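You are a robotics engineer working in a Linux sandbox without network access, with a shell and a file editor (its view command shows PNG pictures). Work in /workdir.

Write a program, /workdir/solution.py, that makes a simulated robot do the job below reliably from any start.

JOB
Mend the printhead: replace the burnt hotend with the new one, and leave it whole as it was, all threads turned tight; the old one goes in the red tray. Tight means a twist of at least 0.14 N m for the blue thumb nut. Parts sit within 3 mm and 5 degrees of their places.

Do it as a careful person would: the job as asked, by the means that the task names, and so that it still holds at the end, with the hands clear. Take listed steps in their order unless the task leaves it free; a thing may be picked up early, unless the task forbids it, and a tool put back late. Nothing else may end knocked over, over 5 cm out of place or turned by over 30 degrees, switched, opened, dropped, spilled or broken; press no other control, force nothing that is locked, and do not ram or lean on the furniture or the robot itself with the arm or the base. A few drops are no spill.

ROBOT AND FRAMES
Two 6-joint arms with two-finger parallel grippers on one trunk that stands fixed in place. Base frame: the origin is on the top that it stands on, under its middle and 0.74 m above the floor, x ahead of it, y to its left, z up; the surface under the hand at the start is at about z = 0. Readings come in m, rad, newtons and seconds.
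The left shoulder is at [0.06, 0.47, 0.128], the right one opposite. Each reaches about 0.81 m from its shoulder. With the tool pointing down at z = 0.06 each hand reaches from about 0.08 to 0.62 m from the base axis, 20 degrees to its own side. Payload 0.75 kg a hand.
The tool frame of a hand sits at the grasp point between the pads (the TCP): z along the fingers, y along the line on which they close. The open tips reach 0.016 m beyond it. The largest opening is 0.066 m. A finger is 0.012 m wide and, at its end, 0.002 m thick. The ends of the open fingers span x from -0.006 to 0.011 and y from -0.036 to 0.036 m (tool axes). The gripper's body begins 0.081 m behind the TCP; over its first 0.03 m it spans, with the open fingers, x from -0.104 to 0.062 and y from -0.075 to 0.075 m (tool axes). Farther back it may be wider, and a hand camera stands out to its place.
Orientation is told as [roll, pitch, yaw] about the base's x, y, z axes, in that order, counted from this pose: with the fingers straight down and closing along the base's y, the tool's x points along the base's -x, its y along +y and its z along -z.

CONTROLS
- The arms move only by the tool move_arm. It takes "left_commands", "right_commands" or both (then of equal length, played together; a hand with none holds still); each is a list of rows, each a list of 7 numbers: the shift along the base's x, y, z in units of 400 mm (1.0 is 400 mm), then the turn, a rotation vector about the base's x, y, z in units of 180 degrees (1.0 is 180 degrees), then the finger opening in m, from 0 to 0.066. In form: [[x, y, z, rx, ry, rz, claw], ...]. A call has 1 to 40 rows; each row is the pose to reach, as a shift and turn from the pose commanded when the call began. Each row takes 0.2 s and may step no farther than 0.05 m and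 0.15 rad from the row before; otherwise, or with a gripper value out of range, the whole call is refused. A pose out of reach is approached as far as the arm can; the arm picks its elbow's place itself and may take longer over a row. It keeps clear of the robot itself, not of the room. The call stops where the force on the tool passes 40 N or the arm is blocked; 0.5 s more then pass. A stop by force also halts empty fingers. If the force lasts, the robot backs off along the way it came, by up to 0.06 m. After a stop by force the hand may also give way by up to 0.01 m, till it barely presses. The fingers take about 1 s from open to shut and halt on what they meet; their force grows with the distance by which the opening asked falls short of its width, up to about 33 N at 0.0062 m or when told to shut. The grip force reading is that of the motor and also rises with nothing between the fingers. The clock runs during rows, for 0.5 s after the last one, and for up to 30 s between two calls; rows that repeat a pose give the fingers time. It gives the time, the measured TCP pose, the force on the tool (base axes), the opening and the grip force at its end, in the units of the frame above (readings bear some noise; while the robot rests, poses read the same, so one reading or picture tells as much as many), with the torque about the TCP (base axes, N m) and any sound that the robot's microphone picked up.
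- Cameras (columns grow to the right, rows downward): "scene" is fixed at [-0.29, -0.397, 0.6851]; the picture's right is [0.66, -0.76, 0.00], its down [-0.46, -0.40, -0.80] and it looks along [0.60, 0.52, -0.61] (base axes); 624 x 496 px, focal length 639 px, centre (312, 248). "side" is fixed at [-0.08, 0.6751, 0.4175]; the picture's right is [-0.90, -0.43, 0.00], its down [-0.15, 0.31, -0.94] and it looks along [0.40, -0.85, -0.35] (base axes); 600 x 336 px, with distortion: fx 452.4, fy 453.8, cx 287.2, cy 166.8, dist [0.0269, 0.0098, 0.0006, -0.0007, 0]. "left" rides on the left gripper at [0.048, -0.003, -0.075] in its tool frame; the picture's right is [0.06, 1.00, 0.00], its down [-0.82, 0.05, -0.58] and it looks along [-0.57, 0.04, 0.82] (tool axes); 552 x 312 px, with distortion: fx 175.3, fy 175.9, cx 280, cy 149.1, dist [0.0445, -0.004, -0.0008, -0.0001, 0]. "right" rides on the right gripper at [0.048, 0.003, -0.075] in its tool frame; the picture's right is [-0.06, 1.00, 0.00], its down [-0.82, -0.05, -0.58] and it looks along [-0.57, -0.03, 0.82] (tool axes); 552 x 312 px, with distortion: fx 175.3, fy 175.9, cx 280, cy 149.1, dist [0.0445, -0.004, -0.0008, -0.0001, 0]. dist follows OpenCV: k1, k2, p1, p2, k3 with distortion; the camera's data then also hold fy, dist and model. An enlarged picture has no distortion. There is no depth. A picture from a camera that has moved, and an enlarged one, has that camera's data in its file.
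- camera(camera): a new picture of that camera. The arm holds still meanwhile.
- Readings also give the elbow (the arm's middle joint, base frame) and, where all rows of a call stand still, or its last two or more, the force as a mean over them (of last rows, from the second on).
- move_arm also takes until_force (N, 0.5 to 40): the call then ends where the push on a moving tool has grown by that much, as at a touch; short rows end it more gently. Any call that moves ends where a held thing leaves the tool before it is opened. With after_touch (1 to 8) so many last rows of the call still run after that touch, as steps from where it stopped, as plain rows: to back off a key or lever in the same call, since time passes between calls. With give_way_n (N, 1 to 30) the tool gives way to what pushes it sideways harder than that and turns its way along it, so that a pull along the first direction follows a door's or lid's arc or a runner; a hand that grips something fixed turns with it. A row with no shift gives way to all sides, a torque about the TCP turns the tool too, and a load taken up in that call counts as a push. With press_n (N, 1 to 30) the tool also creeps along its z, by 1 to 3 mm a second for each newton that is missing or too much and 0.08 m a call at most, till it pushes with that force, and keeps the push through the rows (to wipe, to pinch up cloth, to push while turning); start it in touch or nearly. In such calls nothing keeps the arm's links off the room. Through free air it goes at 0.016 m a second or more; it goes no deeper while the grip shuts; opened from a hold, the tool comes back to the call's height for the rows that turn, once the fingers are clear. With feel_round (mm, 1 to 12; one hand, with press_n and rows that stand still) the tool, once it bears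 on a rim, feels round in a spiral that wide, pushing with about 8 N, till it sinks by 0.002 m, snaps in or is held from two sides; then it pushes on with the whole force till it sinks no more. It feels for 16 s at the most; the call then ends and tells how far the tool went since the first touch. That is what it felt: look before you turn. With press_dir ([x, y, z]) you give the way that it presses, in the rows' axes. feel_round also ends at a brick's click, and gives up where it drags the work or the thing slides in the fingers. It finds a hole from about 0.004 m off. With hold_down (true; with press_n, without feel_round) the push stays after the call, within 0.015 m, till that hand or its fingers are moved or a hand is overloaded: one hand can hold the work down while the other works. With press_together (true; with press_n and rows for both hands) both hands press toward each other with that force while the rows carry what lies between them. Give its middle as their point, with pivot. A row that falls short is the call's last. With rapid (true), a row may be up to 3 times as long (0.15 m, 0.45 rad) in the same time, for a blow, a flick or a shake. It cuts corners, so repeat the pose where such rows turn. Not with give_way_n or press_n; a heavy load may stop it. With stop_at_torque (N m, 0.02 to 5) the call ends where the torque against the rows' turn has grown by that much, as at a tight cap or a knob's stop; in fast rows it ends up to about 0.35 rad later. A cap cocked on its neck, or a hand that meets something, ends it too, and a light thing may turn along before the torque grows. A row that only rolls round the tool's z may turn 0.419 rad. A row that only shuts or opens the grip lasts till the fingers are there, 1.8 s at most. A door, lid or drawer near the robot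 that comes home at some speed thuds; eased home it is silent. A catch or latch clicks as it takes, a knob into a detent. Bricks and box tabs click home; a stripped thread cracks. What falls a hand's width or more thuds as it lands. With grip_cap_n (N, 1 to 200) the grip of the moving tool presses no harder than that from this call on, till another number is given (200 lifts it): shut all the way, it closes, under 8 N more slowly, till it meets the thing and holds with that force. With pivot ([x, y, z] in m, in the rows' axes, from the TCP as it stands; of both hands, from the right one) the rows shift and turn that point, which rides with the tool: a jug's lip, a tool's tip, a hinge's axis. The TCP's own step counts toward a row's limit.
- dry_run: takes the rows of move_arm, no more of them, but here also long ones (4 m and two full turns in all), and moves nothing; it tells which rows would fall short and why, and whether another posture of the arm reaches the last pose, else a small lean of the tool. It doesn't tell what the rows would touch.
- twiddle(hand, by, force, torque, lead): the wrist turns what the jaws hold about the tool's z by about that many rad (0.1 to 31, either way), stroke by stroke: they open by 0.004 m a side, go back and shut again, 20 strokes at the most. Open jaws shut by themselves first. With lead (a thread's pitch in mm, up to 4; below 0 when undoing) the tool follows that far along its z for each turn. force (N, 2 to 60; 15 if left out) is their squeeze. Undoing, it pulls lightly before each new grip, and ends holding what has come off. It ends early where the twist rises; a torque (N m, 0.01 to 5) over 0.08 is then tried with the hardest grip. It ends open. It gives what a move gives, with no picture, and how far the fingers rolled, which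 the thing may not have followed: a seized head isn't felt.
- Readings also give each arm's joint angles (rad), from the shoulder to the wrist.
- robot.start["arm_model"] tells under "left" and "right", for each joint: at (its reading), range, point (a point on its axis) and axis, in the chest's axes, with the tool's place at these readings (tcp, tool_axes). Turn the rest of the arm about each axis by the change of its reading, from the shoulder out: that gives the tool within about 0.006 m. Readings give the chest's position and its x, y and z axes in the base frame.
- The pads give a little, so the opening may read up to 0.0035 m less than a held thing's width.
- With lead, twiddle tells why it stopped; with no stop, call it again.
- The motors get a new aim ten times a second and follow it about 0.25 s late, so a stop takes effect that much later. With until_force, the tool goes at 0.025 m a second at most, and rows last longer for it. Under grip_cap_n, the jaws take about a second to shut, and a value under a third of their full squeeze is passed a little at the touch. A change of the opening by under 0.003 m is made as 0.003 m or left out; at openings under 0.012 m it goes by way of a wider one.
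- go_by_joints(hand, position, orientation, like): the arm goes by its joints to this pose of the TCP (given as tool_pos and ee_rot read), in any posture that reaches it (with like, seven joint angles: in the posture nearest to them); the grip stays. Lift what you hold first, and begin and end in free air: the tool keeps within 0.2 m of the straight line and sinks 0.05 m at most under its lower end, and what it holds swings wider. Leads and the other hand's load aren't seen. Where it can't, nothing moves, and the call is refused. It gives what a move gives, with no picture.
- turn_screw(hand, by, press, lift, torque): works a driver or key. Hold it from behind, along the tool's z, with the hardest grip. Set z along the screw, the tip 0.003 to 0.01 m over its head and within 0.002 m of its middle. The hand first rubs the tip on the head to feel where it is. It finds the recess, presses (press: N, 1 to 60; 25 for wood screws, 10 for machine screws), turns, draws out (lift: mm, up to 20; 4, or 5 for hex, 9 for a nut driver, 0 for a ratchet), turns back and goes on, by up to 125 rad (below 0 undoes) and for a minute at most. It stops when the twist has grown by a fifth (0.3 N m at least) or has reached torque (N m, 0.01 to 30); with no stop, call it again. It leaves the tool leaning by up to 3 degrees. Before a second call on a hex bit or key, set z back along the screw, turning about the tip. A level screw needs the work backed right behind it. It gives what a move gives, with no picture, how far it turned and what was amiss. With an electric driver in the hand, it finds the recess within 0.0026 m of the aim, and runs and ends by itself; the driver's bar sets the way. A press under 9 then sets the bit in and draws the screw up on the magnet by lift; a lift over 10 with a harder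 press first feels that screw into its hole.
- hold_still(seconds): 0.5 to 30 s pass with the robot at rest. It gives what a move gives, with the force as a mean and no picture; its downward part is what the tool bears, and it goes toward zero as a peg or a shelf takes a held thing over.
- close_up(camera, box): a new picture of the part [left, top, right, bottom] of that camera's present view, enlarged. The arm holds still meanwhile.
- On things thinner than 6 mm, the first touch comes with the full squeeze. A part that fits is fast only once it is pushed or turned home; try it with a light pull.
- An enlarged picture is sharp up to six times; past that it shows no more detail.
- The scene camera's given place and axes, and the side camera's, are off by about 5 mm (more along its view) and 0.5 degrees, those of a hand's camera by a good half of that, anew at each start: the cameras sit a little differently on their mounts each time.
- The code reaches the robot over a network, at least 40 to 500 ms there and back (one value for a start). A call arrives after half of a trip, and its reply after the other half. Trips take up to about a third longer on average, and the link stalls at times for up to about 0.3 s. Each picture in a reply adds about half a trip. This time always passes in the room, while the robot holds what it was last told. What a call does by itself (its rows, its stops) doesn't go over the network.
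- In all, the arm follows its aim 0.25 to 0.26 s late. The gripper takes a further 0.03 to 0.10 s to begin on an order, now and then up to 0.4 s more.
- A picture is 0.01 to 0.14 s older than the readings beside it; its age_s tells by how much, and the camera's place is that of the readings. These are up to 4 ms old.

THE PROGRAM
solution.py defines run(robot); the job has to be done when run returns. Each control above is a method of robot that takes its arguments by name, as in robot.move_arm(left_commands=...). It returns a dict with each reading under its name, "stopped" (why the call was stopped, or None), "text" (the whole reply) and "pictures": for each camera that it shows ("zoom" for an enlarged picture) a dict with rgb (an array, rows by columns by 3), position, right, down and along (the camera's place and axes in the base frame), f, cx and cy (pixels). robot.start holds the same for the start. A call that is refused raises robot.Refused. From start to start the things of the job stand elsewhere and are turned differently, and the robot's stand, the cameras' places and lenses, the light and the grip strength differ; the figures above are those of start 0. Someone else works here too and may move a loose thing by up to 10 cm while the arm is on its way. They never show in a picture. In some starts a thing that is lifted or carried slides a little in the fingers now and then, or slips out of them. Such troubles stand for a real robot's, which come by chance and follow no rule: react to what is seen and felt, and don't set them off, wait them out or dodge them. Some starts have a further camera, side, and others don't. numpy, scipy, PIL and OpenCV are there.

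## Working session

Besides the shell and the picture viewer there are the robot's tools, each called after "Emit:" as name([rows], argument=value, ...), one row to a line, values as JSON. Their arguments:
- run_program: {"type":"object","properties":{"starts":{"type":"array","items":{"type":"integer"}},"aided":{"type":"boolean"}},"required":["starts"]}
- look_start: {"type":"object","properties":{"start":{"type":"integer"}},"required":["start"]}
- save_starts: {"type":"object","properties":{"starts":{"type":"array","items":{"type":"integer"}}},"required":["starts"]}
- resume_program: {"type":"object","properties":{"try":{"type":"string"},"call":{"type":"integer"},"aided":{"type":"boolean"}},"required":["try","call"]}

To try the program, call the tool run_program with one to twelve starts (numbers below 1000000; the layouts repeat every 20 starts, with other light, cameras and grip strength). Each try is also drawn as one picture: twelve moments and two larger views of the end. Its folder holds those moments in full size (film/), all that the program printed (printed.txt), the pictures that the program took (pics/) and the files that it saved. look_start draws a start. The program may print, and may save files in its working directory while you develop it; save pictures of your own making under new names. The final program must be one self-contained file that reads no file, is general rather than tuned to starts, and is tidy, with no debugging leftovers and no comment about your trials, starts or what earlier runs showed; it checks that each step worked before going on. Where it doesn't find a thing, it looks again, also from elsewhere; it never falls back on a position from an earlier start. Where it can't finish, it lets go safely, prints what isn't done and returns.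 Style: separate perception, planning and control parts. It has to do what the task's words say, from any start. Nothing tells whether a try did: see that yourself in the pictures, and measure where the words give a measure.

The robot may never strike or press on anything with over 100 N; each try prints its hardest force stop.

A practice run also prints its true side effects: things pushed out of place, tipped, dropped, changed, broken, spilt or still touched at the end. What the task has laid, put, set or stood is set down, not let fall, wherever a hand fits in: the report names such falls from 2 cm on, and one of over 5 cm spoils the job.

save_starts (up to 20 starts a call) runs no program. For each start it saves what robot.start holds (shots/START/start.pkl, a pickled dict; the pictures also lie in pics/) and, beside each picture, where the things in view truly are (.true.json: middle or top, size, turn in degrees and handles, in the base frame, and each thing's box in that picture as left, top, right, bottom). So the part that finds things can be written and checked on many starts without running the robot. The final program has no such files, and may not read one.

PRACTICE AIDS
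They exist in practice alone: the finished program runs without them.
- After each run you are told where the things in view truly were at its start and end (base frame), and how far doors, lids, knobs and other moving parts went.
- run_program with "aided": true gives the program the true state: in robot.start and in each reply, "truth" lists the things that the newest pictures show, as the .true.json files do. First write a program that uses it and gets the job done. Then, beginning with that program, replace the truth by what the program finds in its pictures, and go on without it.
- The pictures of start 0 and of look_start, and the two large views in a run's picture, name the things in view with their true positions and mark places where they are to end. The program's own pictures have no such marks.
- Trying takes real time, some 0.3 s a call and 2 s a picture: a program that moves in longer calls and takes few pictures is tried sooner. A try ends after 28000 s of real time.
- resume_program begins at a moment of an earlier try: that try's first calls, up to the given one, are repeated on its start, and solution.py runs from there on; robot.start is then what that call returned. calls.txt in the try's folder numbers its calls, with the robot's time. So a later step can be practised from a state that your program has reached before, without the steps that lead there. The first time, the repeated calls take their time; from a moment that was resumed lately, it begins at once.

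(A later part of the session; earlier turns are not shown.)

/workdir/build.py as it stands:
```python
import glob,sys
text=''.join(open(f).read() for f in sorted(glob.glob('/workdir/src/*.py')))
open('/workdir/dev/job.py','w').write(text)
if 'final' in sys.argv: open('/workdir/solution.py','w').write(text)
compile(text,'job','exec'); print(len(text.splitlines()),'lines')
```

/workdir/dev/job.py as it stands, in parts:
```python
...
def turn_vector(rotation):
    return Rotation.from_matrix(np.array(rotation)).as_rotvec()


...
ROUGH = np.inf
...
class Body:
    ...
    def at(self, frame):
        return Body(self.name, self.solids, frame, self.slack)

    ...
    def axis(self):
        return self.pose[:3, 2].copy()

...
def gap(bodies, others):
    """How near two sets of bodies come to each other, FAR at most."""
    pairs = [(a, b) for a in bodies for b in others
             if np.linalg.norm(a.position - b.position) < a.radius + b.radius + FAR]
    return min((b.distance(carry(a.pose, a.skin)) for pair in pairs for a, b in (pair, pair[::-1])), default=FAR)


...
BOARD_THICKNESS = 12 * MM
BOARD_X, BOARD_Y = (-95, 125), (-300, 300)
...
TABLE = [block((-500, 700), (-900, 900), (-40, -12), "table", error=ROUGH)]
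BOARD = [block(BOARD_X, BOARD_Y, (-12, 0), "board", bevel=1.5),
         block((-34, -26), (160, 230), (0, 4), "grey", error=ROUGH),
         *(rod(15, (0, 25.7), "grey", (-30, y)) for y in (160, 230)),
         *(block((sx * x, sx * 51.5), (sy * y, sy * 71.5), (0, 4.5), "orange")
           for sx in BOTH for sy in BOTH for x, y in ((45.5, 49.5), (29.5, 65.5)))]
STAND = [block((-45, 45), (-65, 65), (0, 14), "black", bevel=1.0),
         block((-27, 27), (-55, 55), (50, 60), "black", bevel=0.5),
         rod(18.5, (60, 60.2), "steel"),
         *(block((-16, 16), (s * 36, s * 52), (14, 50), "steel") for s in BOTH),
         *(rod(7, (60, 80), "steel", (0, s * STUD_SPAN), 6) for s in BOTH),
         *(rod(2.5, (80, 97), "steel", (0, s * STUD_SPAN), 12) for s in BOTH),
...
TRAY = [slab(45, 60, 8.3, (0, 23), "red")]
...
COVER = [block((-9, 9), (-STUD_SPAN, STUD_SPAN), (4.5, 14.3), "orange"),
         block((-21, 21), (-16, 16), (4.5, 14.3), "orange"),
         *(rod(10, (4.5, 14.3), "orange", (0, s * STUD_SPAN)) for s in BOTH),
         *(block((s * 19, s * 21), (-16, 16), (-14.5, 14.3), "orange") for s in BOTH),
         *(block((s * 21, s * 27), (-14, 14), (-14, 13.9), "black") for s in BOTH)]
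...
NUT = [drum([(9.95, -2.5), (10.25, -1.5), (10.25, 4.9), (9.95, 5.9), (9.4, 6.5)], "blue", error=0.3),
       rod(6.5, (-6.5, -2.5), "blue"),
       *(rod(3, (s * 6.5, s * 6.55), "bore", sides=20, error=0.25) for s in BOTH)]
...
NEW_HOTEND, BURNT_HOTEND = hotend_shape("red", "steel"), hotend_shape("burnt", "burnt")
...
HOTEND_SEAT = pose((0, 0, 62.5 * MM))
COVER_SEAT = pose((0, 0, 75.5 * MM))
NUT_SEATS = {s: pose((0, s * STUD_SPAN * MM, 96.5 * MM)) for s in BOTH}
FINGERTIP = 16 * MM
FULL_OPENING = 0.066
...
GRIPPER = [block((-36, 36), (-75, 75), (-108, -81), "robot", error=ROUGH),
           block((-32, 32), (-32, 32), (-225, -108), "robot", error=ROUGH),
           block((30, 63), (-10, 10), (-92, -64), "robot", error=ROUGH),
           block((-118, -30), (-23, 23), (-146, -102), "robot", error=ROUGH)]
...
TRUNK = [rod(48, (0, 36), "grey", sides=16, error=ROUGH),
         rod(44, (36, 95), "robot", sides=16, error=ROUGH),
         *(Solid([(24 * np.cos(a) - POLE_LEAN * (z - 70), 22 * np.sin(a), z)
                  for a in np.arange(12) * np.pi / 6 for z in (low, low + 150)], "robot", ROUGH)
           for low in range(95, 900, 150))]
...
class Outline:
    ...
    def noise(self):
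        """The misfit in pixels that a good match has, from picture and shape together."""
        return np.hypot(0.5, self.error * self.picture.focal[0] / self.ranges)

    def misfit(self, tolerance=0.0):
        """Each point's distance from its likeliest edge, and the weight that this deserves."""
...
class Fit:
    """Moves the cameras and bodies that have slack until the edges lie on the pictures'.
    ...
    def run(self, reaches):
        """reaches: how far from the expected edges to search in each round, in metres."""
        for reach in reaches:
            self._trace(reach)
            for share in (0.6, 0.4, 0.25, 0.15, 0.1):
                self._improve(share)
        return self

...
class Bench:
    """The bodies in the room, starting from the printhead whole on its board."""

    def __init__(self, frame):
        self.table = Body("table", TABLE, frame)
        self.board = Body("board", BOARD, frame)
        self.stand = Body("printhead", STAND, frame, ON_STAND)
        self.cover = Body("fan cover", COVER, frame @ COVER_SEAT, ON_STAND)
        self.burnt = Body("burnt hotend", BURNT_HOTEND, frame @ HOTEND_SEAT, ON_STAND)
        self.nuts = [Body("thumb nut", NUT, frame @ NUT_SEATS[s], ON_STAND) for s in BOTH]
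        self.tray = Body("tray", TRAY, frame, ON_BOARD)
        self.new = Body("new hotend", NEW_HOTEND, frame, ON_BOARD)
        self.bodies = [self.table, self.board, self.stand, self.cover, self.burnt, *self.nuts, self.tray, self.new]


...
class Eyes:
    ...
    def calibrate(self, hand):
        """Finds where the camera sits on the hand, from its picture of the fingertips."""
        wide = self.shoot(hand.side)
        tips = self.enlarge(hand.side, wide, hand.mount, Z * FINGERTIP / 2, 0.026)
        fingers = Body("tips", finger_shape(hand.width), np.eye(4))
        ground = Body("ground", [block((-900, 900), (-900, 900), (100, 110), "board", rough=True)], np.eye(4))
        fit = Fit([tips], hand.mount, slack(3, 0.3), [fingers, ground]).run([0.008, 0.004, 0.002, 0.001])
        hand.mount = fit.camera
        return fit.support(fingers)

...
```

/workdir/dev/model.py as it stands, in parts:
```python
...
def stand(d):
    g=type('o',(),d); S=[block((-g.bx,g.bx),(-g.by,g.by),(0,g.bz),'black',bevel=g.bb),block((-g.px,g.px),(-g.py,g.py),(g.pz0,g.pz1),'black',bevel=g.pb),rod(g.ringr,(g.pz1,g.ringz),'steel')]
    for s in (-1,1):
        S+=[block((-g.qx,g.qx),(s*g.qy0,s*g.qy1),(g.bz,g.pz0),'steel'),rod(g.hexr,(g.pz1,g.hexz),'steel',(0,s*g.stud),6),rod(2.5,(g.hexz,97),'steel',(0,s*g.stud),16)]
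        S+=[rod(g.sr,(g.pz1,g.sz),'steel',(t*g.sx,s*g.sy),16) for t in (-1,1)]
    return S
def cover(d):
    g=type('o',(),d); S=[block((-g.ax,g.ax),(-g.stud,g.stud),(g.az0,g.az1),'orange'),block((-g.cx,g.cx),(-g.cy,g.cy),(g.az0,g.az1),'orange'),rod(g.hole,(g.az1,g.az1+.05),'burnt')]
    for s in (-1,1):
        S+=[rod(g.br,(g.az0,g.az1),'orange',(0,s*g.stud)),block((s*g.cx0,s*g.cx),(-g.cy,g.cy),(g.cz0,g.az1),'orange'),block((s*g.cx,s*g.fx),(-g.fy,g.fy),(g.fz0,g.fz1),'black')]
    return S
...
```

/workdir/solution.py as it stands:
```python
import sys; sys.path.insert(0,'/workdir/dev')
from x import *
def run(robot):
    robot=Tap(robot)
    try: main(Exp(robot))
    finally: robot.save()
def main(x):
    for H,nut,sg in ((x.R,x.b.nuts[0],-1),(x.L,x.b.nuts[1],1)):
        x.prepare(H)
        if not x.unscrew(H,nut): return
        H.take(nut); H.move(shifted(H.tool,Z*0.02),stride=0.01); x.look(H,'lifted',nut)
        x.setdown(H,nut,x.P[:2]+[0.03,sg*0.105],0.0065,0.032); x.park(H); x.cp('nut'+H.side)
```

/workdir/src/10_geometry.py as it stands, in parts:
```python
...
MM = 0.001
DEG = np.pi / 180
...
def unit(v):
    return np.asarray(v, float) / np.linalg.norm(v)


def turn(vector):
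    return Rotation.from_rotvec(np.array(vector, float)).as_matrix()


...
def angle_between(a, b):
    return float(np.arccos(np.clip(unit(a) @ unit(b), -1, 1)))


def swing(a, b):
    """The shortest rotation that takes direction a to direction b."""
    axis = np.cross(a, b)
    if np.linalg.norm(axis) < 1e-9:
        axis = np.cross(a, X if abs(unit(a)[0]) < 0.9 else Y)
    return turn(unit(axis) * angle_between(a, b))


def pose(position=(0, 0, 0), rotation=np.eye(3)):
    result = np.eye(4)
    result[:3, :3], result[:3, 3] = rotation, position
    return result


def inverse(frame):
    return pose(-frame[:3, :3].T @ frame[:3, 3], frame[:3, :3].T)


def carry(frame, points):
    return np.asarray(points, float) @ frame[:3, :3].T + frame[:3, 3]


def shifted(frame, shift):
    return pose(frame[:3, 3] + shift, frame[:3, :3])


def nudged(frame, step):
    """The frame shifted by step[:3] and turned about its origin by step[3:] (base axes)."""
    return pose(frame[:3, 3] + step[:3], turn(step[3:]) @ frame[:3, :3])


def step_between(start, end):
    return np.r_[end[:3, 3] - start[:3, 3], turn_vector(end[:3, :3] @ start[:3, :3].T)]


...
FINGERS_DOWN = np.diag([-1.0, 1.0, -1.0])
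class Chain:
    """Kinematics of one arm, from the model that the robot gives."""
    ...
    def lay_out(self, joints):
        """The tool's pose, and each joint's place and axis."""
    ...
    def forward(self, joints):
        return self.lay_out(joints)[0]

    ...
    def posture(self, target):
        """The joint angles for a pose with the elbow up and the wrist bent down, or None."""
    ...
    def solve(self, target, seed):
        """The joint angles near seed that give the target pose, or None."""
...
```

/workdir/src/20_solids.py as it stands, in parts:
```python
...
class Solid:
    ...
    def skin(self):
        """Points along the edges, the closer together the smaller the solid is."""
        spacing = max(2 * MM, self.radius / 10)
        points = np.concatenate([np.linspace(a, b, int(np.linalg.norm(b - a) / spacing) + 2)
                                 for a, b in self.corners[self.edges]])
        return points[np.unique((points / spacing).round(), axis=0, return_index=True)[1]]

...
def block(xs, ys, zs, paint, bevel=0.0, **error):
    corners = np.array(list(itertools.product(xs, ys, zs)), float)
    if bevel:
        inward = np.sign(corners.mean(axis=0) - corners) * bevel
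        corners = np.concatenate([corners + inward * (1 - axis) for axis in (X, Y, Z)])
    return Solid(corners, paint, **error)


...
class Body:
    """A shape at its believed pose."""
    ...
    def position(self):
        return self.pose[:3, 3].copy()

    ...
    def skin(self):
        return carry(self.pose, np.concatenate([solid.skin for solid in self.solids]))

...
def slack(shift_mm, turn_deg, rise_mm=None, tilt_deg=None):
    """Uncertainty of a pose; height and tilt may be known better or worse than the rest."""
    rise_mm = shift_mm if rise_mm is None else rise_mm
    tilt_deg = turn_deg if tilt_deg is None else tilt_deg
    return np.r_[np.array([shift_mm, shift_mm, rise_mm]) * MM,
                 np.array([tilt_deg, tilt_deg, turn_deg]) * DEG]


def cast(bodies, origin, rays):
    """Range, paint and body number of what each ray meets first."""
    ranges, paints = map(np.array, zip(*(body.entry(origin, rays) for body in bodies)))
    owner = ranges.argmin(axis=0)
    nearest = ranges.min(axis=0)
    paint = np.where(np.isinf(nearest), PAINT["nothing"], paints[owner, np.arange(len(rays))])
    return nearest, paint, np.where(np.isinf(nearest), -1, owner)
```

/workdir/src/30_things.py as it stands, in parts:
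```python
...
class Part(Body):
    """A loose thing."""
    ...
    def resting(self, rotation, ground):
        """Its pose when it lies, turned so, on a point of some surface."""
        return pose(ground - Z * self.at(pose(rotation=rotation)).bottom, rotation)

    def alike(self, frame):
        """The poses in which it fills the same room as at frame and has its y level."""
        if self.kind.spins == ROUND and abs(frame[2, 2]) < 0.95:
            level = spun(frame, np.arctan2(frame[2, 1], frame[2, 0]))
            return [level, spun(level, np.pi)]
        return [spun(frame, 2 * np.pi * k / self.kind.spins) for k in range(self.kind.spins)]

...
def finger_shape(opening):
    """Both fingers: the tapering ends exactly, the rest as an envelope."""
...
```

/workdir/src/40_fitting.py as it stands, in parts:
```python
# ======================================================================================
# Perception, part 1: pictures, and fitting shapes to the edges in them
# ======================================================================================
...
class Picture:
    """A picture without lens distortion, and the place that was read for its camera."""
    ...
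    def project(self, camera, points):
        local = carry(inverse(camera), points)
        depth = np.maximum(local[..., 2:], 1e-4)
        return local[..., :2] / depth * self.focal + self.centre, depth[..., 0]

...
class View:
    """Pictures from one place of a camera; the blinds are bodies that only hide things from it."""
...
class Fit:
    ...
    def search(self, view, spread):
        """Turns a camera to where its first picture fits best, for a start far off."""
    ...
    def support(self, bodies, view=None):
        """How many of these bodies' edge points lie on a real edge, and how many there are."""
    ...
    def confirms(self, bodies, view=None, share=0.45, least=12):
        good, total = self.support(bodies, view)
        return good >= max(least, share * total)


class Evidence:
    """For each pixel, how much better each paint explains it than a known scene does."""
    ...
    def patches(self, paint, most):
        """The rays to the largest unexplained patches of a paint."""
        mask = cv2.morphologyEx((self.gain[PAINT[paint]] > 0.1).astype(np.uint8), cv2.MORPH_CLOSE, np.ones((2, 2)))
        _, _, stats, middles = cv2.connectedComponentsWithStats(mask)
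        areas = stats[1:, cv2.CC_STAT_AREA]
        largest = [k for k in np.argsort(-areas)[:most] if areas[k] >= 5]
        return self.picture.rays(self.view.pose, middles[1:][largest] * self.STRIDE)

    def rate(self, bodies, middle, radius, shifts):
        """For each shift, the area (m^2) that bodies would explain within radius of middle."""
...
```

```bash
cd /workdir; cat > src/50_bench.py <<'E'


# ======================================================================================
# Perception, part 2: what is believed about the bench, and looks that renew it
# ======================================================================================

class Trouble(Exception):
    """Something is not as it was expected."""


IN_BRACKETS = slack(0.5, 0.5, 0, 0)
RESTING = slack(3, 6, 0, 0)
LEANING = slack(3, 6, 1.5, 5)
BUILT_IN = slack(0.7, 1, 2, 0.7)
IN_HAND = slack(1.5, 4)
FIXED_CAMERA = slack(0.4, 0.04)


def lattice(reach, step):
    """Level shifts on a square grid."""
    across = np.arange(-reach, reach + step / 2, step)
    return np.array([(x, y, 0) for x in across for y in across])


class Bench:
    """The bodies in the room, starting from the printhead whole on its board."""

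    def __init__(self, frame):
        self.table = Body("table", TABLE, frame)
        self.board = Body("board", BOARD, frame)
        self.stand = Body("printhead", STAND, frame)
        self.leaflet = Body("leaflet", LEAFLET_ROOM, frame)
        self.trunk = Body("trunk", TRUNK, pose())
        self.cover = Part("fan cover", COVER, frame @ COVER_SEAT)
        self.burnt = Part("burnt hotend", BURNT_HOTEND, frame @ HOTEND_SEAT)
        self.nuts = [Part("thumb nut", NUT, frame @ seat) for seat in NUT_SEATS]
        self.tray = Part("tray", TRAY, frame)
        self.new = Part("new hotend", NEW_HOTEND, frame)
        self.built_in = [self.burnt, self.cover, *self.nuts]
        self.loose = []

    @property
    def kit(self):
        return [self.table, self.board, self.stand, *self.built_in]

    @property
    def bodies(self):
        return [self.trunk, self.leaflet, *self.kit, *self.loose]

    def remove(self, part):
        self.built_in, self.loose = ([other for other in group if other is not part]
                                     for group in (self.built_in, self.loose))

    def height_under(self, points):
        above = np.r_[points[:, :2].mean(axis=0), 100.0]
        rays = (points - above) / np.linalg.norm(points - above, axis=1, keepdims=True)
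        return above[2] + rays[:, 2] * cast([*self.kit, *self.loose], above, rays)[0]

    def grounds(self, eye, ray, lift):
        """The points of surfaces over which a ray passes at the height lift."""
        heights = np.arange(0, 0.12, 2 * MM)
        points = eye + ray * ((heights + lift - eye[2]) / ray[2])[:, None]
        points[:, 2] = self.height_under(points)
        return points[np.abs(points[:, 2] - heights) < 1.01 * MM]


class Eyes:
    """The cameras. Each look corrects the bench, and the belief in where the hand is."""

    def __init__(self, robot, hands):
        self.robot, self.hands = robot, hands
        self.lenses = {name: Picture(data) for name, data in robot.start["pictures"].items()}
        self.scene_camera = self.lenses["scene"].read_pose
        self.bench = None

    def shoot(self, view):
        view.pictures.append(Picture(self.robot.camera(camera=view.name)["pictures"][view.name]))
        return view

    def enlarge(self, view, point, radius):
        """Adds a close-up of the ball of that radius round the point."""
        lens = self.lenses[view.name]
        middle, depth = lens.project(view.pose, point)
        height = np.clip(lens.focal[1] * radius / depth, lens.size[1] / 12, lens.size[1] / 2 - 1)
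        half = height * lens.size / lens.size[1]
        middle = np.clip(middle, half, lens.size - half)
        box = [int(value) for value in np.r_[middle - half, middle + half]]
        view.pictures.append(Picture(self.robot.close_up(camera=view.name, box=box)["pictures"]["zoom"]))
        return view

    def scene_view(self):
        return View("scene", [], self.scene_camera, [body for hand in self.hands for body in hand.shape()])

    def hand_view(self, hand):
        return View(hand.side, [], hand.tool @ hand.mount, [*hand.partner.shape(), hand.shape()[0]])

    def survey(self):
        """Finds the printhead on its board, and thereby where the scene camera truly is."""
        view = self.shoot(self.scene_view())
        for frame in self._guess_benches(view):
            bench = Bench(frame)
            seen = View("scene", view.pictures[:1], view.pose, [*view.blinds, bench.trunk])
            fit = Fit([seen], bench.kit, {seen: slack(5, 0.6), bench.board: slack(20, 8, 0, 0)},
                      {bench.board: [*bench.kit, bench.leaflet]}).run([0.02, 0.012, 0.006, 0.003])
            if fit.confirms([bench.board]):
                self.enlarge(seen, bench.cover.position - Z * 0.03, 0.08)
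                fit.free[bench.stand], fit.riders[bench.stand] = IN_BRACKETS, bench.built_in
                if fit.run([0.004, 0.002]).confirms([bench.stand]) and fit.confirms(bench.built_in):
                    self.bench, self.scene_camera = bench, seen.pose
                    return bench
        raise Trouble("the printhead is not in sight")

    @staticmethod
    def _guess_benches(view):
        """Likely frames of the stand under each orange patch, the best first."""
        evidence = Evidence(view, [Body("table", TABLE, pose(Z * BOARD_THICKNESS)), Body("trunk", TRUNK, pose())])
        shifts, guesses = lattice(0.02, 0.004), []
        for ray in evidence.patches("orange", 5):
            top = view.position + ray * (BOARD_THICKNESS + COVER_SEAT[2, 3] + 0.01 - view.position[2]) / ray[2]
            for yaw in np.arange(0, 360, 10) * DEG:
                bench = Bench(pose((*top[:2], BOARD_THICKNESS), turn(Z * yaw)))
                ratings = (evidence.rate(bench.kit[1:], top - Z * 0.04, 0.08, shifts)
                           + 0.2 * evidence.rate(bench.kit, top - Z * 0.04, 0.25, shifts))
                guesses.append((ratings.max(), shifted(bench.board.pose, shifts[ratings.argmax()])))
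        return [frame for _, frame in sorted(guesses, key=lambda guess: -guess[0])[:8]]

    def still_there(self, part):
        """False if the scene camera should see a loose part where it is believed, and does not."""
        before, view = part.pose, self.enlarge(self.scene_view(), part.position, part.radius)
        fit = Fit([view], self.bench.bodies, {view: FIXED_CAMERA, part: RESTING}).run([0.005, 0.002])
        if fit.confirms([part]):
            return True
        part.pose = before
        return fit.support([part])[1] < 20

    def find(self, part, view):
        """Seeks a part all over a view's first picture and puts it among the loose ones."""
        self.bench.remove(part)
        evidence = Evidence(view, self.bench.bodies)
        groups = [self._guess_poses(part, evidence, ray) for ray in evidence.patches(part.kind.paint, 4)]
        for guesses in sorted(filter(None, groups), key=lambda group: -group[0][0]):
            close = self.enlarge(View(view.name, [], view.pose, view.blinds), guesses[0][1][:3, 3], 1.5 * part.radius)
            results = [self._try_pose(part, frame, close) for _, frame in guesses]
            merit, frame = max(results, key=lambda result: result[0])
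            if merit > 0:
                part.pose = frame
                self.bench.loose.append(part)
                return True
        return False

    def _guess_poses(self, part, evidence, ray):
        """The likeliest poses of a part that shows in this ray, with their ratings."""
        shifts, guesses = lattice(0.8 * part.radius, 0.08 * part.radius), []
        for rest in part.kind.rests:
            lift = part.resting(rest, np.zeros(3))[2, 3]
            yaws = [0] if part.kind.spins == ROUND and rest is not LYING else np.arange(0, 360, 15) * DEG
            found = []
            for ground, yaw in itertools.product(self.bench.grounds(evidence.view.position, ray, lift), yaws):
                frame = pose(ground + Z * lift, turn(Z * yaw) @ rest)
                ratings = evidence.rate([part.at(frame)], frame[:3, 3], part.radius, shifts)
                found.append((ratings.max(), shifted(frame, shifts[ratings.argmax()])))
            guesses += sorted(found, key=lambda guess: -guess[0])[:3]
        return sorted((guess for guess in guesses if guess[0] > 0), key=lambda guess: -guess[0])

    def _try_pose(self, part, frame, close):
        """Fits a guess to a close-up; the merit is above zero if the edges bear it out."""
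        body, view = part.at(frame), View(close.name, close.pictures, close.pose, close.blinds)
        fit = Fit([view], [*self.bench.bodies, body], {view: FIXED_CAMERA, body: RESTING}).run([0.008, 0.004, 0.002])
        good, total = fit.support([body])
        return (good - 0.3 * total if fit.confirms([body]) else 0), body.pose

    def calibrate(self, hand):
        """Finds where the camera sits on the hand, from its picture of the fingertips."""
        view = self.enlarge(self.hand_view(hand), carry(hand.tool, Z * FINGERTIP / 2), 0.026)
        fingers = view.blinds.pop()
        ground = Body("ground", [block((-900, 900), (-900, 900), (100, 110), "board", error=ROUGH)], hand.tool)
        fit = Fit([view], [fingers, ground], {view: slack(3, 0.3)}).run([0.008, 0.004, 0.002, 0.001])
        if not fit.confirms([fingers], share=0.6):
            raise Trouble("the hand's camera does not show its fingertips")
        hand.mount, hand.calibrated = inverse(hand.tool) @ view.pose, True

    def look(self, hand, subjects):
        """Measures where the hand is, and the subjects, a dict of parts and how far off each may be.

        Raises Trouble if one of them does not show where it was believed.
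        """
        bench, near, far = self.bench, self.shoot(self.hand_view(hand)), self.scene_view()
        fingers = near.blinds.pop()
        far.blinds = [*hand.partner.shape(), *hand.shape()[1:]]
        carried = [fingers, hand.held] if hand.held else [fingers]
        before = {body: body.pose for body in (*bench.bodies, *carried)}
        shift, tilt = hand.doubt()
        fit = Fit([near], before, {near: slack(shift, tilt), **subjects}, {near: carried, bench.stand: bench.built_in})
        if tilt > 1.2:
            fit.search(near, tilt * 2.3 * DEG).run([0.012])
        fit.run([0.006])
        if subjects:
            first = next(iter(subjects))
            self.enlarge(near, first.position, first.radius + 0.012)
            fit.views.append(self.enlarge(far, first.position, 0.05))
            fit.free.update({far: FIXED_CAMERA, bench.stand: IN_BRACKETS})
        fit.run([0.004, 0.002, 0.001])
        self.fit = fit
        lost = not fit.confirms([bench.board, bench.stand], near, share=0.35)
        missing = [part for part in subjects if not fit.confirms([part])]
        for body in (before if lost else missing):
            body.pose = before[body]
        if lost:
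            hand.seen_at = None
            raise Trouble("the bench does not look as expected")
        hand.correct(near.pose @ inverse(hand.mount), hand.held not in missing)
        if missing:
            raise Trouble(f"the {missing[0].name} is not where it was expected")
E
cat > src/60_plan.py <<'E'


# ======================================================================================
# Planning: which hand takes a part how, where it goes, and the way there
# ======================================================================================

Stance = namedtuple("Stance", "cost frame")
Transfer = namedtuple("Transfer", "cost hand hold frame")

CRUISING_HEIGHT = 0.135
GREATEST_LEAN = 70 * DEG
JAW_ROOM = 7 * MM


def opening_for(part):
    return min(part.kind.width + 2 * JAW_ROOM, FULL_OPENING)


class Planner:
    def __init__(self, bench, scene_eye):
        self.bench, self.scene_eye = bench, scene_eye

    @staticmethod
    def _awkwardness(hand, tool):
        """The cost of a lean and of a flat view from the hand's camera."""
        lean, view = angle_between(tool[:3, 2], -Z), angle_between(tool[:3, :3] @ hand.mount[:3, 2], -Z)
        return np.inf if lean > GREATEST_LEAN else (lean / (45 * DEG)) ** 2 + 0.5 * (view / (45 * DEG)) ** 2

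    @staticmethod
    def strain(hand, tool):
        """The cost of a posture near the arm's limits, from the tool's pose up to the way out."""
        chain, cost = hand.chain, 0.0
        for rise in (0, max(CRUISING_HEIGHT + 0.04 - tool[2, 3], 0.05)):
            joints = chain.posture(shifted(tool, Z * rise))
            if joints is None:
                return np.inf
            points = chain.lay_out(joints)[1]
            stretch = np.linalg.norm(points[4] - points[1]) / chain.span
            margin = np.minimum(joints - chain.limits[:, 0], chain.limits[:, 1] - joints).min()
            if stretch > 0.975 or margin < 0.15 or joints[4] < 0.35:
                return np.inf
            cost += (max(stretch - 0.8, 0) / 0.15) ** 2 + max(0.8 - joints[4], 0) + max(0.5 - margin, 0)
            cost += 0.02 * abs(joints[5])
        return cost

    def room(self, hand, joints, opening, ignored):
        """How much more room the arm has than it needs."""
        fingers, gripper, forearm, _ = hand.shape(joints, opening)
        things = [body for body in self.bench.bodies if body not in ignored]
        robot = [self.bench.trunk, *hand.partner.shape()]
        return min(gap([fingers], things) - 2 * MM, gap([gripper, forearm], things) - 8 * MM,
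                   gap([fingers, gripper, forearm], robot) - 22 * MM)

    def _hindrance(self, hand, part, frame, tool):
        """The cost of a tight spot, and of an arm that hides the part from the scene camera."""
        joints = hand.chain.posture(tool)
        room = self.room(hand, joints, opening_for(part), [part])
        if room < 0:
            return np.inf
        rays = part.at(frame).skin[::8] - self.scene_eye
        ranges = np.linalg.norm(rays, axis=1)
        hidden = cast(hand.shape(joints, part.kind.width), self.scene_eye, rays / ranges[:, None])[0] < ranges
        return 0.5 * max(1 - room / (8 * MM), 0) + 0.8 * hidden.mean()

    def stance(self, hand, part, hold, places, ceiling=np.inf):
        """The best of the places (cost and pose of the part) for a hand that holds it so."""
        options = []
        for bias, place in places:
            for frame in part.alike(place):
                tool = frame @ inverse(hold)
                cost = bias + self._awkwardness(hand, tool)
                if cost < ceiling:
                    options.append((cost + self.strain(hand, tool), frame, tool))
        best = Stance(np.inf, None)
        for cost, frame, tool in sorted(options, key=lambda option: option[0]):
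            if cost >= min(best.cost, ceiling):
                break
            cost += self._hindrance(hand, part, frame, tool)
            if cost < min(best.cost, ceiling):
                best = Stance(cost, frame)
        return best

    def transfer(self, hands, part, places, pitches):
        """The best way to take a part where it is so that it can be put at one of the places."""
        options = []
        for hand, pitch in itertools.product(hands, pitches):
            hold = part.hold(pitch)
            floors = [min(bias + self._awkwardness(hand, frame @ inverse(hold))
                          for bias, place in ends for frame in part.alike(place)[:2])
                      for ends in ([(0, part.pose)], places)]
            options.append((floors, hand, hold))
        best = Transfer(np.inf, None, None, None)
        for floors, hand, hold in sorted(options, key=lambda option: sum(option[0])):
            if sum(floors) >= best.cost:
                break
            take = self.stance(hand, part, hold, [(0, part.pose)], best.cost - floors[1])
            if take.cost < np.inf:
                cost = take.cost + self.stance(hand, part, hold, places, best.cost - take.cost).cost
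                if cost < best.cost:
                    best = Transfer(cost, hand, hold, take.frame)
        return best

    def free_places(self, part, rotations, near, most=4):
        """Places on the board for a part: clear of all else, in sight, and near a point."""
        board = self.bench.board
        others = [body for body in self.bench.bodies if body not in (part, board, self.bench.table)]
        blocking = [*others, Body("holder", BOARD[1:], board.pose)]
        inset = part.radius / MM + 15
        places = []
        for x, y in itertools.product(np.arange(BOARD_X[0] + inset, BOARD_X[1] - inset, 12),
                                      np.arange(BOARD_Y[0] + inset, BOARD_Y[1] - inset, 12)):
            ground = carry(board.pose, np.array([x, y, 0]) * MM)
            sight = ground - self.scene_eye
            cost = np.linalg.norm((ground - near)[:2]) / 0.15
            cost += cast(others, self.scene_eye, unit(sight)[None])[0][0] < np.linalg.norm(sight)
            if self.bench.new in self.bench.loose and part is not self.bench.new:
                cost += max(1 - np.linalg.norm(ground - self.bench.new.position) / 0.15, 0) * 2
            places.append((cost, ground))
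        chosen = []
        for cost, ground in sorted(places, key=lambda place: place[0]):
            if all(np.linalg.norm(ground - frame[:3, 3]) > 0.04 for _, frame in chosen):
                frames = [part.resting(board.pose[:3, :3] @ rotation, ground) for rotation in rotations]
                chosen += [(cost, frame) for frame in frames if gap([part.at(frame)], blocking) > 0.022]
            if len(chosen) >= most * len(rotations):
                break
        return chosen

    def route(self, hand, target):
        """The joints' way to a pose: straight up, across above all things, and straight down."""
        start = hand.joints + hand.offsets
        for height, vias in itertools.product(CRUISING_HEIGHT + np.array([0, 0.04]), ([], [hand.home])):
            up, over = (shifted(tool, Z * max(height - hand.bottom(tool), 0)) for tool in (hand.tool, target))
            rise, above = hand.chain.line(start, up), hand.chain.posture(over)
            if rise is None or above is None:
                continue
            across = [joints for a, b in zip([rise[-1], *vias], [*vias, above]) for joints in hand.chain.sweep(a, b)]
            descent = hand.chain.line(above, target)
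            if descent is not None and all(self._passes(hand, joints) for joints in across[::2]):
                return [*rise, *across, *descent]
        raise Trouble("there is no free way for the arm")

    def _passes(self, hand, joints):
        tool = hand.chain.forward(joints)
        return hand.bottom(tool) > CRUISING_HEIGHT - 0.012 and self.room(hand, joints, hand.opening, []) > 0
E
cat > src/70_hand.py <<'E'


# ======================================================================================
# Control, part 1: one arm
# ======================================================================================

class Hand:
    """One arm with its gripper. Poses given to it and by it are the true ones.

    A joint sags below its aim, and sticks until the aim leads it by a dead band; the sag is
    learnt from each free move. Its reading is off by an offset that each look measures anew.
    """

    DEAD_BAND = np.array([4.5, 9.5, 5, 1, 1, 3]) * 1e-3
    SCATTER = np.array([1.5, 3, 3.5, 2.5, 3, 3]) * 1e-3

    def __init__(self, robot, side):
        self.robot, self.side, self.partner = robot, side, None
        self.chain = Chain(robot.start, side)
        self.offsets, self.seen_at = np.zeros(6), None
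        self.sag = np.array([0, 15, 9, 0, 0, 0]) * 1e-3
        self.held = self.grasp = None
        self.opening = FULL_OPENING
        self.read(robot.start)
        self.aim, self.aim_known = self.joints.copy(), False
        self.mount, self.calibrated = inverse(self.tool) @ Picture(robot.start["pictures"][side]).read_pose, False
        self.outward = Y * np.sign(self.chain.points[0, 1])
        self.parking = pose(X * 0.22 + self.outward * 0.40 + Z * 0.25, FINGERS_DOWN)
        self.home = self.chain.posture(pose(X * 0.22 + self.outward * 0.15 + Z * 0.25, FINGERS_DOWN))

    def read(self, reply):
        side = self.side
        angles = np.array(reply[f"{side}_joint angles"])[Chain.MOVING]
        tool, jacobian = self.chain.jacobian(angles)
        self.joints = angles + np.linalg.pinv(jacobian[:3]) @ (reply[f"{side}_tool_pos"] - tool[:3, 3])
        self.width = reply[f"{side}_width"]
        self.force = np.array(reply[f"{side}_wrist_force"])
        self.torque = np.array(reply[f"{side}_torque"])
        self.reply = reply
        if self.held:
            self.held.pose = self.tool @ self.grasp

    @property
    def tool(self):
        return self.chain.forward(self.joints + self.offsets)

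    def shape(self, joints=None, opening=None):
        """Fingers, gripper, forearm and upper arm, as they are now unless told otherwise."""
        tool, points, _ = self.chain.lay_out(self.joints + self.offsets if joints is None else joints)
        return [Body("fingers", finger_shape(round(opening or self.width, 4)), tool), Body("gripper", GRIPPER, tool),
                *(Body("arm", ARM_LINK, pose(points[a], swing(Z, points[b] - points[a]))) for a, b in ((4, 2), (2, 1)))]

    def bottom(self, tool):
        """The height of the lowest point of the hand and its load at that pose."""
        load = [self.held.at(tool @ self.grasp)] if self.held else []
        return min(body.at(tool).bottom if body not in load else body.bottom for body in (*self.shape()[:2], *load))

    def doubt(self):
        """How far off the believed pose may be, in mm and degrees."""
        if self.seen_at is None:
            return 12, 3
        moved = np.linalg.norm((self.joints - self.seen_at)[:5])
        return min(1 + 8 * moved, 12), min(0.4 + 2 * moved, 3)

    def correct(self, tool, load_seen):
        """Takes in where a look found the tool, and what it holds."""
        self.offsets = self.chain.solve(tool, self.joints + self.offsets) - self.joints
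        self.seen_at = self.joints.copy()
        if self.held and load_seen:
            self.grasp = inverse(tool) @ self.held.pose

    def take(self, part):
        self.held, self.grasp = part, inverse(self.tool) @ part.pose

    def play(self, aims, **options):
        """Runs through the aims; raises Trouble if the arm ends early."""
        for first in range(0, len(aims), 40):
            start = self.chain.forward(self.aim)
            steps = [step_between(start, self.chain.forward(aim)) for aim in aims[first:first + 40]]
            rows = [[*map(float, step[:3] / 0.4), *map(float, step[3:] / np.pi), float(self.opening)] for step in steps]
            reply = self.robot.move_arm(**{f"{self.side}_commands": rows}, **options)
            self.read(reply)
            self.partner.read(reply)
            self.aim = np.array(aims[first:first + 40][-1])
            if reply["stopped"] or any("out of reach" in key for key in reply):
                for hand in (self, self.partner) if reply["stopped"] else (self,):
                    hand.aim, hand.aim_known = hand.joints.copy(), False
                raise Trouble(f"the arm stopped: {reply['stopped'] or 'out of reach'}")

    def jump(self, target):
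        """Goes through free air by the joints, which also makes the aim known exactly."""
        aim = self.chain.solve(target, self.joints + self.offsets) - self.offsets - self.sag
        command = self.chain.forward(aim)
        angles = Rotation.from_matrix(command[:3, :3] @ FINGERS_DOWN).as_euler("xyz")
        self.read(self.robot.go_by_joints(hand=self.side, position=command[:3, 3].tolist(), orientation=angles.tolist(),
                                          like=np.insert(aim, 2, 0).tolist()))
        self.aim, self.aim_known = aim, True

    def follow(self, path, free=True):
        """Leads the joints along a path. A free move is one in which the hand touches nothing."""
        path = np.array([self.joints + self.offsets, *path]) - self.offsets
        ways = np.clip(np.diff(path, axis=0) / 0.0005, -1, 1)
        self.play(path - self.sag + self.DEAD_BAND * np.r_[ways[:1], ways])
        if free and self.aim_known:
            crept = np.abs(self.joints - path[0]) > 0.003
            way = np.where(np.abs(ways[-1]) == 1, ways[-1], np.sign(self.joints - path[0]) * crept)
            self.sag += 0.7 * np.abs(way) * (self.joints - self.aim + self.DEAD_BAND * way - self.sag)

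    def move(self, *targets, stride=0.02, free=True):
        """Goes through the targets in straight lines."""
        path = [self.joints + self.offsets]
        for target in targets:
            line = self.chain.line(path[-1], target, stride)
            if line is None:
                raise Trouble("a pose is out of reach")
            path += line
        self.follow(path[1:], free)

    def steer(self, target, tolerance, tries=8):
        """Closes in on a near target, moving only those joints that are likely to help."""
        for _ in range(tries):
            tool, jacobian = self.chain.jacobian(self.joints + self.offsets)
            error, effect = step_between(tool, target) / tolerance, jacobian / tolerance[:, None]
            if np.abs(error).max() < 1:
                return
            options = []
            for chosen in map(np.array, itertools.product((0, 1), repeat=6)):
                used = effect * chosen
                change = np.linalg.solve(used.T @ used + np.eye(6) / 0.02 ** 2, used.T @ error)
                cost = np.sum((effect @ change - error) ** 2) + np.sum((used * self.SCATTER) ** 2) / 2
                options.append((cost if chosen.any() else np.inf, change))
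            self.follow([self.joints + self.offsets + min(options, key=lambda option: option[0])[1]])

    def roll(self, angle, stride=0.4, **options):
        """Turns the last joint alone, to this angle."""
        count = int(abs(angle - self.aim[5]) / stride) + 1
        self.play([np.r_[self.aim[:5], a] for a in np.linspace(self.aim[5], angle, count + 1)[1:]], **options)

    def open(self, opening):
        self.held = self.grasp = None
        self.opening = opening
        self.play([self.aim])

    def shut(self, force):
        self.opening = 0.0
        self.play([self.aim], grip_cap_n=force)
E
python3 - <<'E'
s=open('/workdir/src/10_geometry.py').read()
s+='''
    def line(self, joints, target, stride=0.02):
        """Joint angles, one set a row, that lead the tool straight to the target, or None."""
        here = self.forward(joints)
        step = step_between(here, target)
        count = int(max(np.linalg.norm(step[:3]) / stride, np.linalg.norm(step[3:]) / 0.1)) + 1
        path = []
        for k in range(1, count + 1):
            joints = self.solve(nudged(here, step * k / count), joints)
            if joints is None or np.any(joints < self.limits[:, 0]) or np.any(joints > self.limits[:, 1]):
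                return None
            path.append(joints)
        return path

    def sweep(self, start, end):
        """Joint angles, one set a row, that change evenly from start to end."""
        tools = [self.forward(joints) for joints in np.linspace(start, end, 9)]
        steps = np.array([step_between(a, b) for a, b in zip(tools, tools[1:])])
        pace = max(np.linalg.norm(steps[:, :3], axis=1).max() / 0.03, np.linalg.norm(steps[:, 3:], axis=1).max() / 0.11)
        return list(np.linspace(start, end, int(8 * pace) + 2)[1:])
'''
open('/workdir/src/10_geometry.py','w').write(s)
E
python3 build.py
```

```text
1245 lines
```

```bash
cd /workdir; cat > src/80_work.py <<'E'


# ======================================================================================
# Control, part 2: handling parts
# ======================================================================================

FINE = slack(0.7, 0.8, 1.3)
COARSE = slack(1.5, 1.5, 1.5)
PITCHES = np.arange(-180, 180, 15) * DEG


class Worker:
    """Picks and puts, with a look before and after each contact."""

    def __init__(self, robot):
        self.hands = left, right = Hand(robot, "left"), Hand(robot, "right")
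        left.partner, right.partner = right, left
        self.eyes = Eyes(robot, self.hands)
        self.bench = self.planner = None

    def get_ready(self):
        for hand in self.hands:
            hand.jump(hand.parking)
        self.bench = self.eyes.survey()
        self.planner = Planner(self.bench, self.eyes.scene_camera[:3, 3])

    def park(self, hand):
        if np.linalg.norm((hand.tool - hand.parking)[:3, 3]) > 0.04:
            hand.follow(self.planner.route(hand, hand.parking))
        if not hand.aim_known:
            hand.jump(hand.parking)

    def travel(self, hand, target):
        self.park(hand.partner)
        if not hand.calibrated:
            self.calibrate(hand)
        hand.follow(self.planner.route(hand, target))

    def calibrate(self, hand):
        """Learns the hand's camera and its joints' offsets from high over the board."""
        opening, hand.opening = hand.opening, 0.045
        over = self.bench.stand.position + hand.outward * 0.13 + [0.03, 0, 0.16]
        hand.follow(self.planner.route(hand, pose(over, FINGERS_DOWN)))
        self.eyes.calibrate(hand)
        self.eyes.look(hand, {})
        hand.opening = opening

    def align(self, hand, target, subjects, tolerance, looks=4):
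        """Looks and steers in turn, till a look finds the hand at target()."""
        for _ in range(looks):
            self.eyes.look(hand, subjects)
            if np.all(np.abs(step_between(hand.tool, target())) < 1.3 * tolerance):
                return
            hand.steer(target(), tolerance)

    def reach_for(self, hand, part, hold, leeway):
        """Brings the open fingers round a part."""
        def over(height):
            return shifted(part.pose @ inverse(hold), Z * height)

        hand.opening = opening_for(part)
        self.travel(hand, over(0.045))
        self.eyes.look(hand, {part: leeway})
        hand.move(over(0.035), over(0.005), stride=0.008)
        self.eyes.look(hand, {part: leeway})
        hand.steer(over(0), COARSE)

    def grip(self, hand, part):
        hand.shut(part.kind.squeeze)
        if abs(hand.width - part.kind.width + 1 * MM) > 2.5 * MM:
            hand.open(opening_for(part))
            raise Trouble(f"the fingers did not close on the {part.name}")

    def lift(self, hand, part, height):
        """Takes up a gripped part and sees how it sits in the fingers."""
        hand.take(part)
        self.bench.remove(part)
        hand.move(shifted(hand.tool, Z * height), stride=0.006, free=False)
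        self.eyes.look(hand, {part: IN_HAND})

    def bring_over(self, hand, base, places, height):
        """Carries the held part to that height over the best of the places; tells the way down."""
        part = hand.held
        frame = self.planner.stance(hand, part, hand.grasp, places).frame
        if frame is None:
            raise Trouble(f"the {part.name} can't be put down as it is held")
        seat = inverse(base.pose) @ frame

        def over(rise):
            return shifted(base.pose @ seat @ inverse(hand.grasp), Z * rise)

        self.travel(hand, over(height + 0.022))
        self.eyes.look(hand, {part: IN_HAND})
        hand.move(over(height + 0.012), over(height), stride=0.006)
        return over

    def release(self, hand, group, leeway):
        """Opens the fingers, takes them away upward and sees where the part is."""
        part = hand.held
        hand.open(opening_for(part))
        group.append(part)
        hand.move(shifted(hand.tool, Z * 0.035), stride=0.008)
        self.eyes.look(hand, {part: leeway})

    def set_down(self, hand, base, places):
        part = hand.held
        over = self.bring_over(hand, base, places, 0.006)
        self.eyes.look(hand, {part: IN_HAND})
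        hand.move(over(-0.002), stride=0.002, free=False)
        self.eyes.look(hand, {part: IN_HAND})
        self.release(hand, self.bench.loose, LEANING)
E
cat > dev/h.py <<'E'
import sys,pickle,time,os; sys.path.insert(0,'/workdir/dev'); sys.path.insert(0,'/workdir')
import job; from job import *
from PIL import Image
np.set_printoptions(precision=1,suppress=True,linewidth=170)
CUR=None
def current(): return CUR
class Tap:
    def __init__(s,robot,start=None,n=0):
        global CUR; CUR=s
        s.r=robot; s.start=start or robot.start; s.Refused=robot.Refused; s.log=[]; s.n=n; s.truth={}; s.clock=0; s.note(robot.start)
    def __reduce__(s): return (current,())
    def note(s,r):
        if r.get('truth'):
            s.lasttruth=r['truth']
            for t in r['truth']: s.truth[t['name']]=t
        s.clock=r.get('clock',s.clock)
    def __getattr__(s,n):
        f=getattr(s.r,n)
        def g(**k):
            s.n+=1; r=f(**k); s.note(r)
            if r.get('sound'): log('SOUND',r['sound'])
            s.log.append((s.n,n,k,{a:b for a,b in r.items() if a!='pictures'})); return r
        return g
    def save(s): pickle.dump(s.log,open('log.pkl','wb'))
    def checkpoint(s,name,state):
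        eyes=state.eyes; eyes.fit=None
        pickle.dump((s.start,s.n,pickle.dumps(state)),open(f'cp_{name}.pkl','wb')); log(f'[cp {name}]')
def restore(robot,path):
    start,n,blob=pickle.load(open(path,'rb')); t=Tap(robot,start,n); return t,pickle.loads(blob)
def log(*a):
    with open('log.txt','a') as f: print(f'{CUR.n:4d} {CUR.clock:5.0f}',*a,file=f)
def drawn(fit,p,gamma=0.7):
    im=np.clip((p.rgb/255.)**gamma*255,0,255).astype(np.uint8)
    for o in fit.outlines:
        if o.picture is p:
            gaps,_=o.misfit(); uv,_=p.project(o.view.pose,o.points())
            for q,g,n in zip(uv,gaps,o.noise()): cv2.circle(im,(int(round(q[0])),int(round(q[1]))),1,(0,255,0) if abs(g)<2.5*n else (255,0,255),-1)
    return im
def sheet(fit,path):
    ims=[drawn(fit,p) for v in fit.views for p in v.pictures]
    ims=[cv2.resize(i,(i.shape[1]*312//i.shape[0],312),interpolation=cv2.INTER_AREA) for i in ims]
    Image.fromarray(np.hstack(ims)).save(path,quality=88)
def err(a,b):
    s=step_between(a,b); return f'{s[:3]/MM} {s[3:]/DEG}'
def rel(bench,T):
    R=inverse(bench.stand.pose)@T; return f'{R[:3,3]/MM} z{R[:3,2]*57.3}'
def true_rel(name,near=None):
    P=np.array(CUR.start_stand) if 'start_stand' in CUR.__dict__ else None
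    ts=[t for t in getattr(CUR,'__dict__').get('lasttruth',[]) if name.split()[-1] in t['name'] and name.split()[0] in t['name']]
    st=CUR.truth.get('printhead')
    if not ts or not st: return ''
    c=[(np.array(t['centre'])-[*st['centre'][:2],0.012])/MM for t in ts]
    k=int(np.argmin([np.linalg.norm(x-near) for x in c]))
    return f"T{c[k].round().astype(int)} y{ts[k]['yaw']:.0f} t{ts[k]['tilt']:.0f}"
_look=Eyes.look
def look(self,hand,subjects):
    before=hand.tool; t0=time.process_time(); self.fit=None
    try: _look(self,hand,subjects)
    finally:
        f=self.fit; b=self.bench
        if f:
            sheet(f,f'm{CUR.n:04d}.jpg')
            msg=f'look {hand.side[0]} bench {f.support([b.board,b.stand],f.views[0])} corr {np.linalg.norm((hand.tool-before)[:3,3])/MM:.1f}'
            for p in subjects:
                msg+=f' | {p.name} {[f.support([p],v) for v in f.views]} at {rel(b,p.pose)} {true_rel(p.name,(p.position-b.stand.position)/MM)} tool {carry(inverse(hand.tool),p.position)/MM}'
            log(msg,f'w{hand.width/MM:.1f} cpu {time.process_time()-t0:.1f}')
Eyes.look=look
def guarded(main):
    def run(robot):
        import traceback
        try: main(robot)
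        except Exception: log(traceback.format_exc()); print(traceback.format_exc()[-300:])
        finally: CUR.save()
    return run
E
cat > solution.py <<'E'
import sys; sys.path.insert(0,'/workdir/dev')
from h import *
@guarded
def run(robot):
    robot=Tap(robot); w=Worker(robot); t=time.process_time()
    w.get_ready(); b=w.bench
    log('survey',(b.stand.position-robot.truth['printhead']['centre'])[:2]/MM,turn_vector(b.board.pose[:3,:3])/DEG,time.process_time()-t)
    v=w.eyes.shoot(w.eyes.scene_view())
    for p in (b.tray,b.new):
        t=time.process_time(); ok=w.eyes.find(p,v); log(p.name,ok,rel(b,p.pose),np.degrees(np.arctan2(p.axis[0],-p.axis[1])).round(),true_rel(p.name,np.zeros(3)),time.process_time()-t)
E
python3 build.py
```

```text
1356 lines
```

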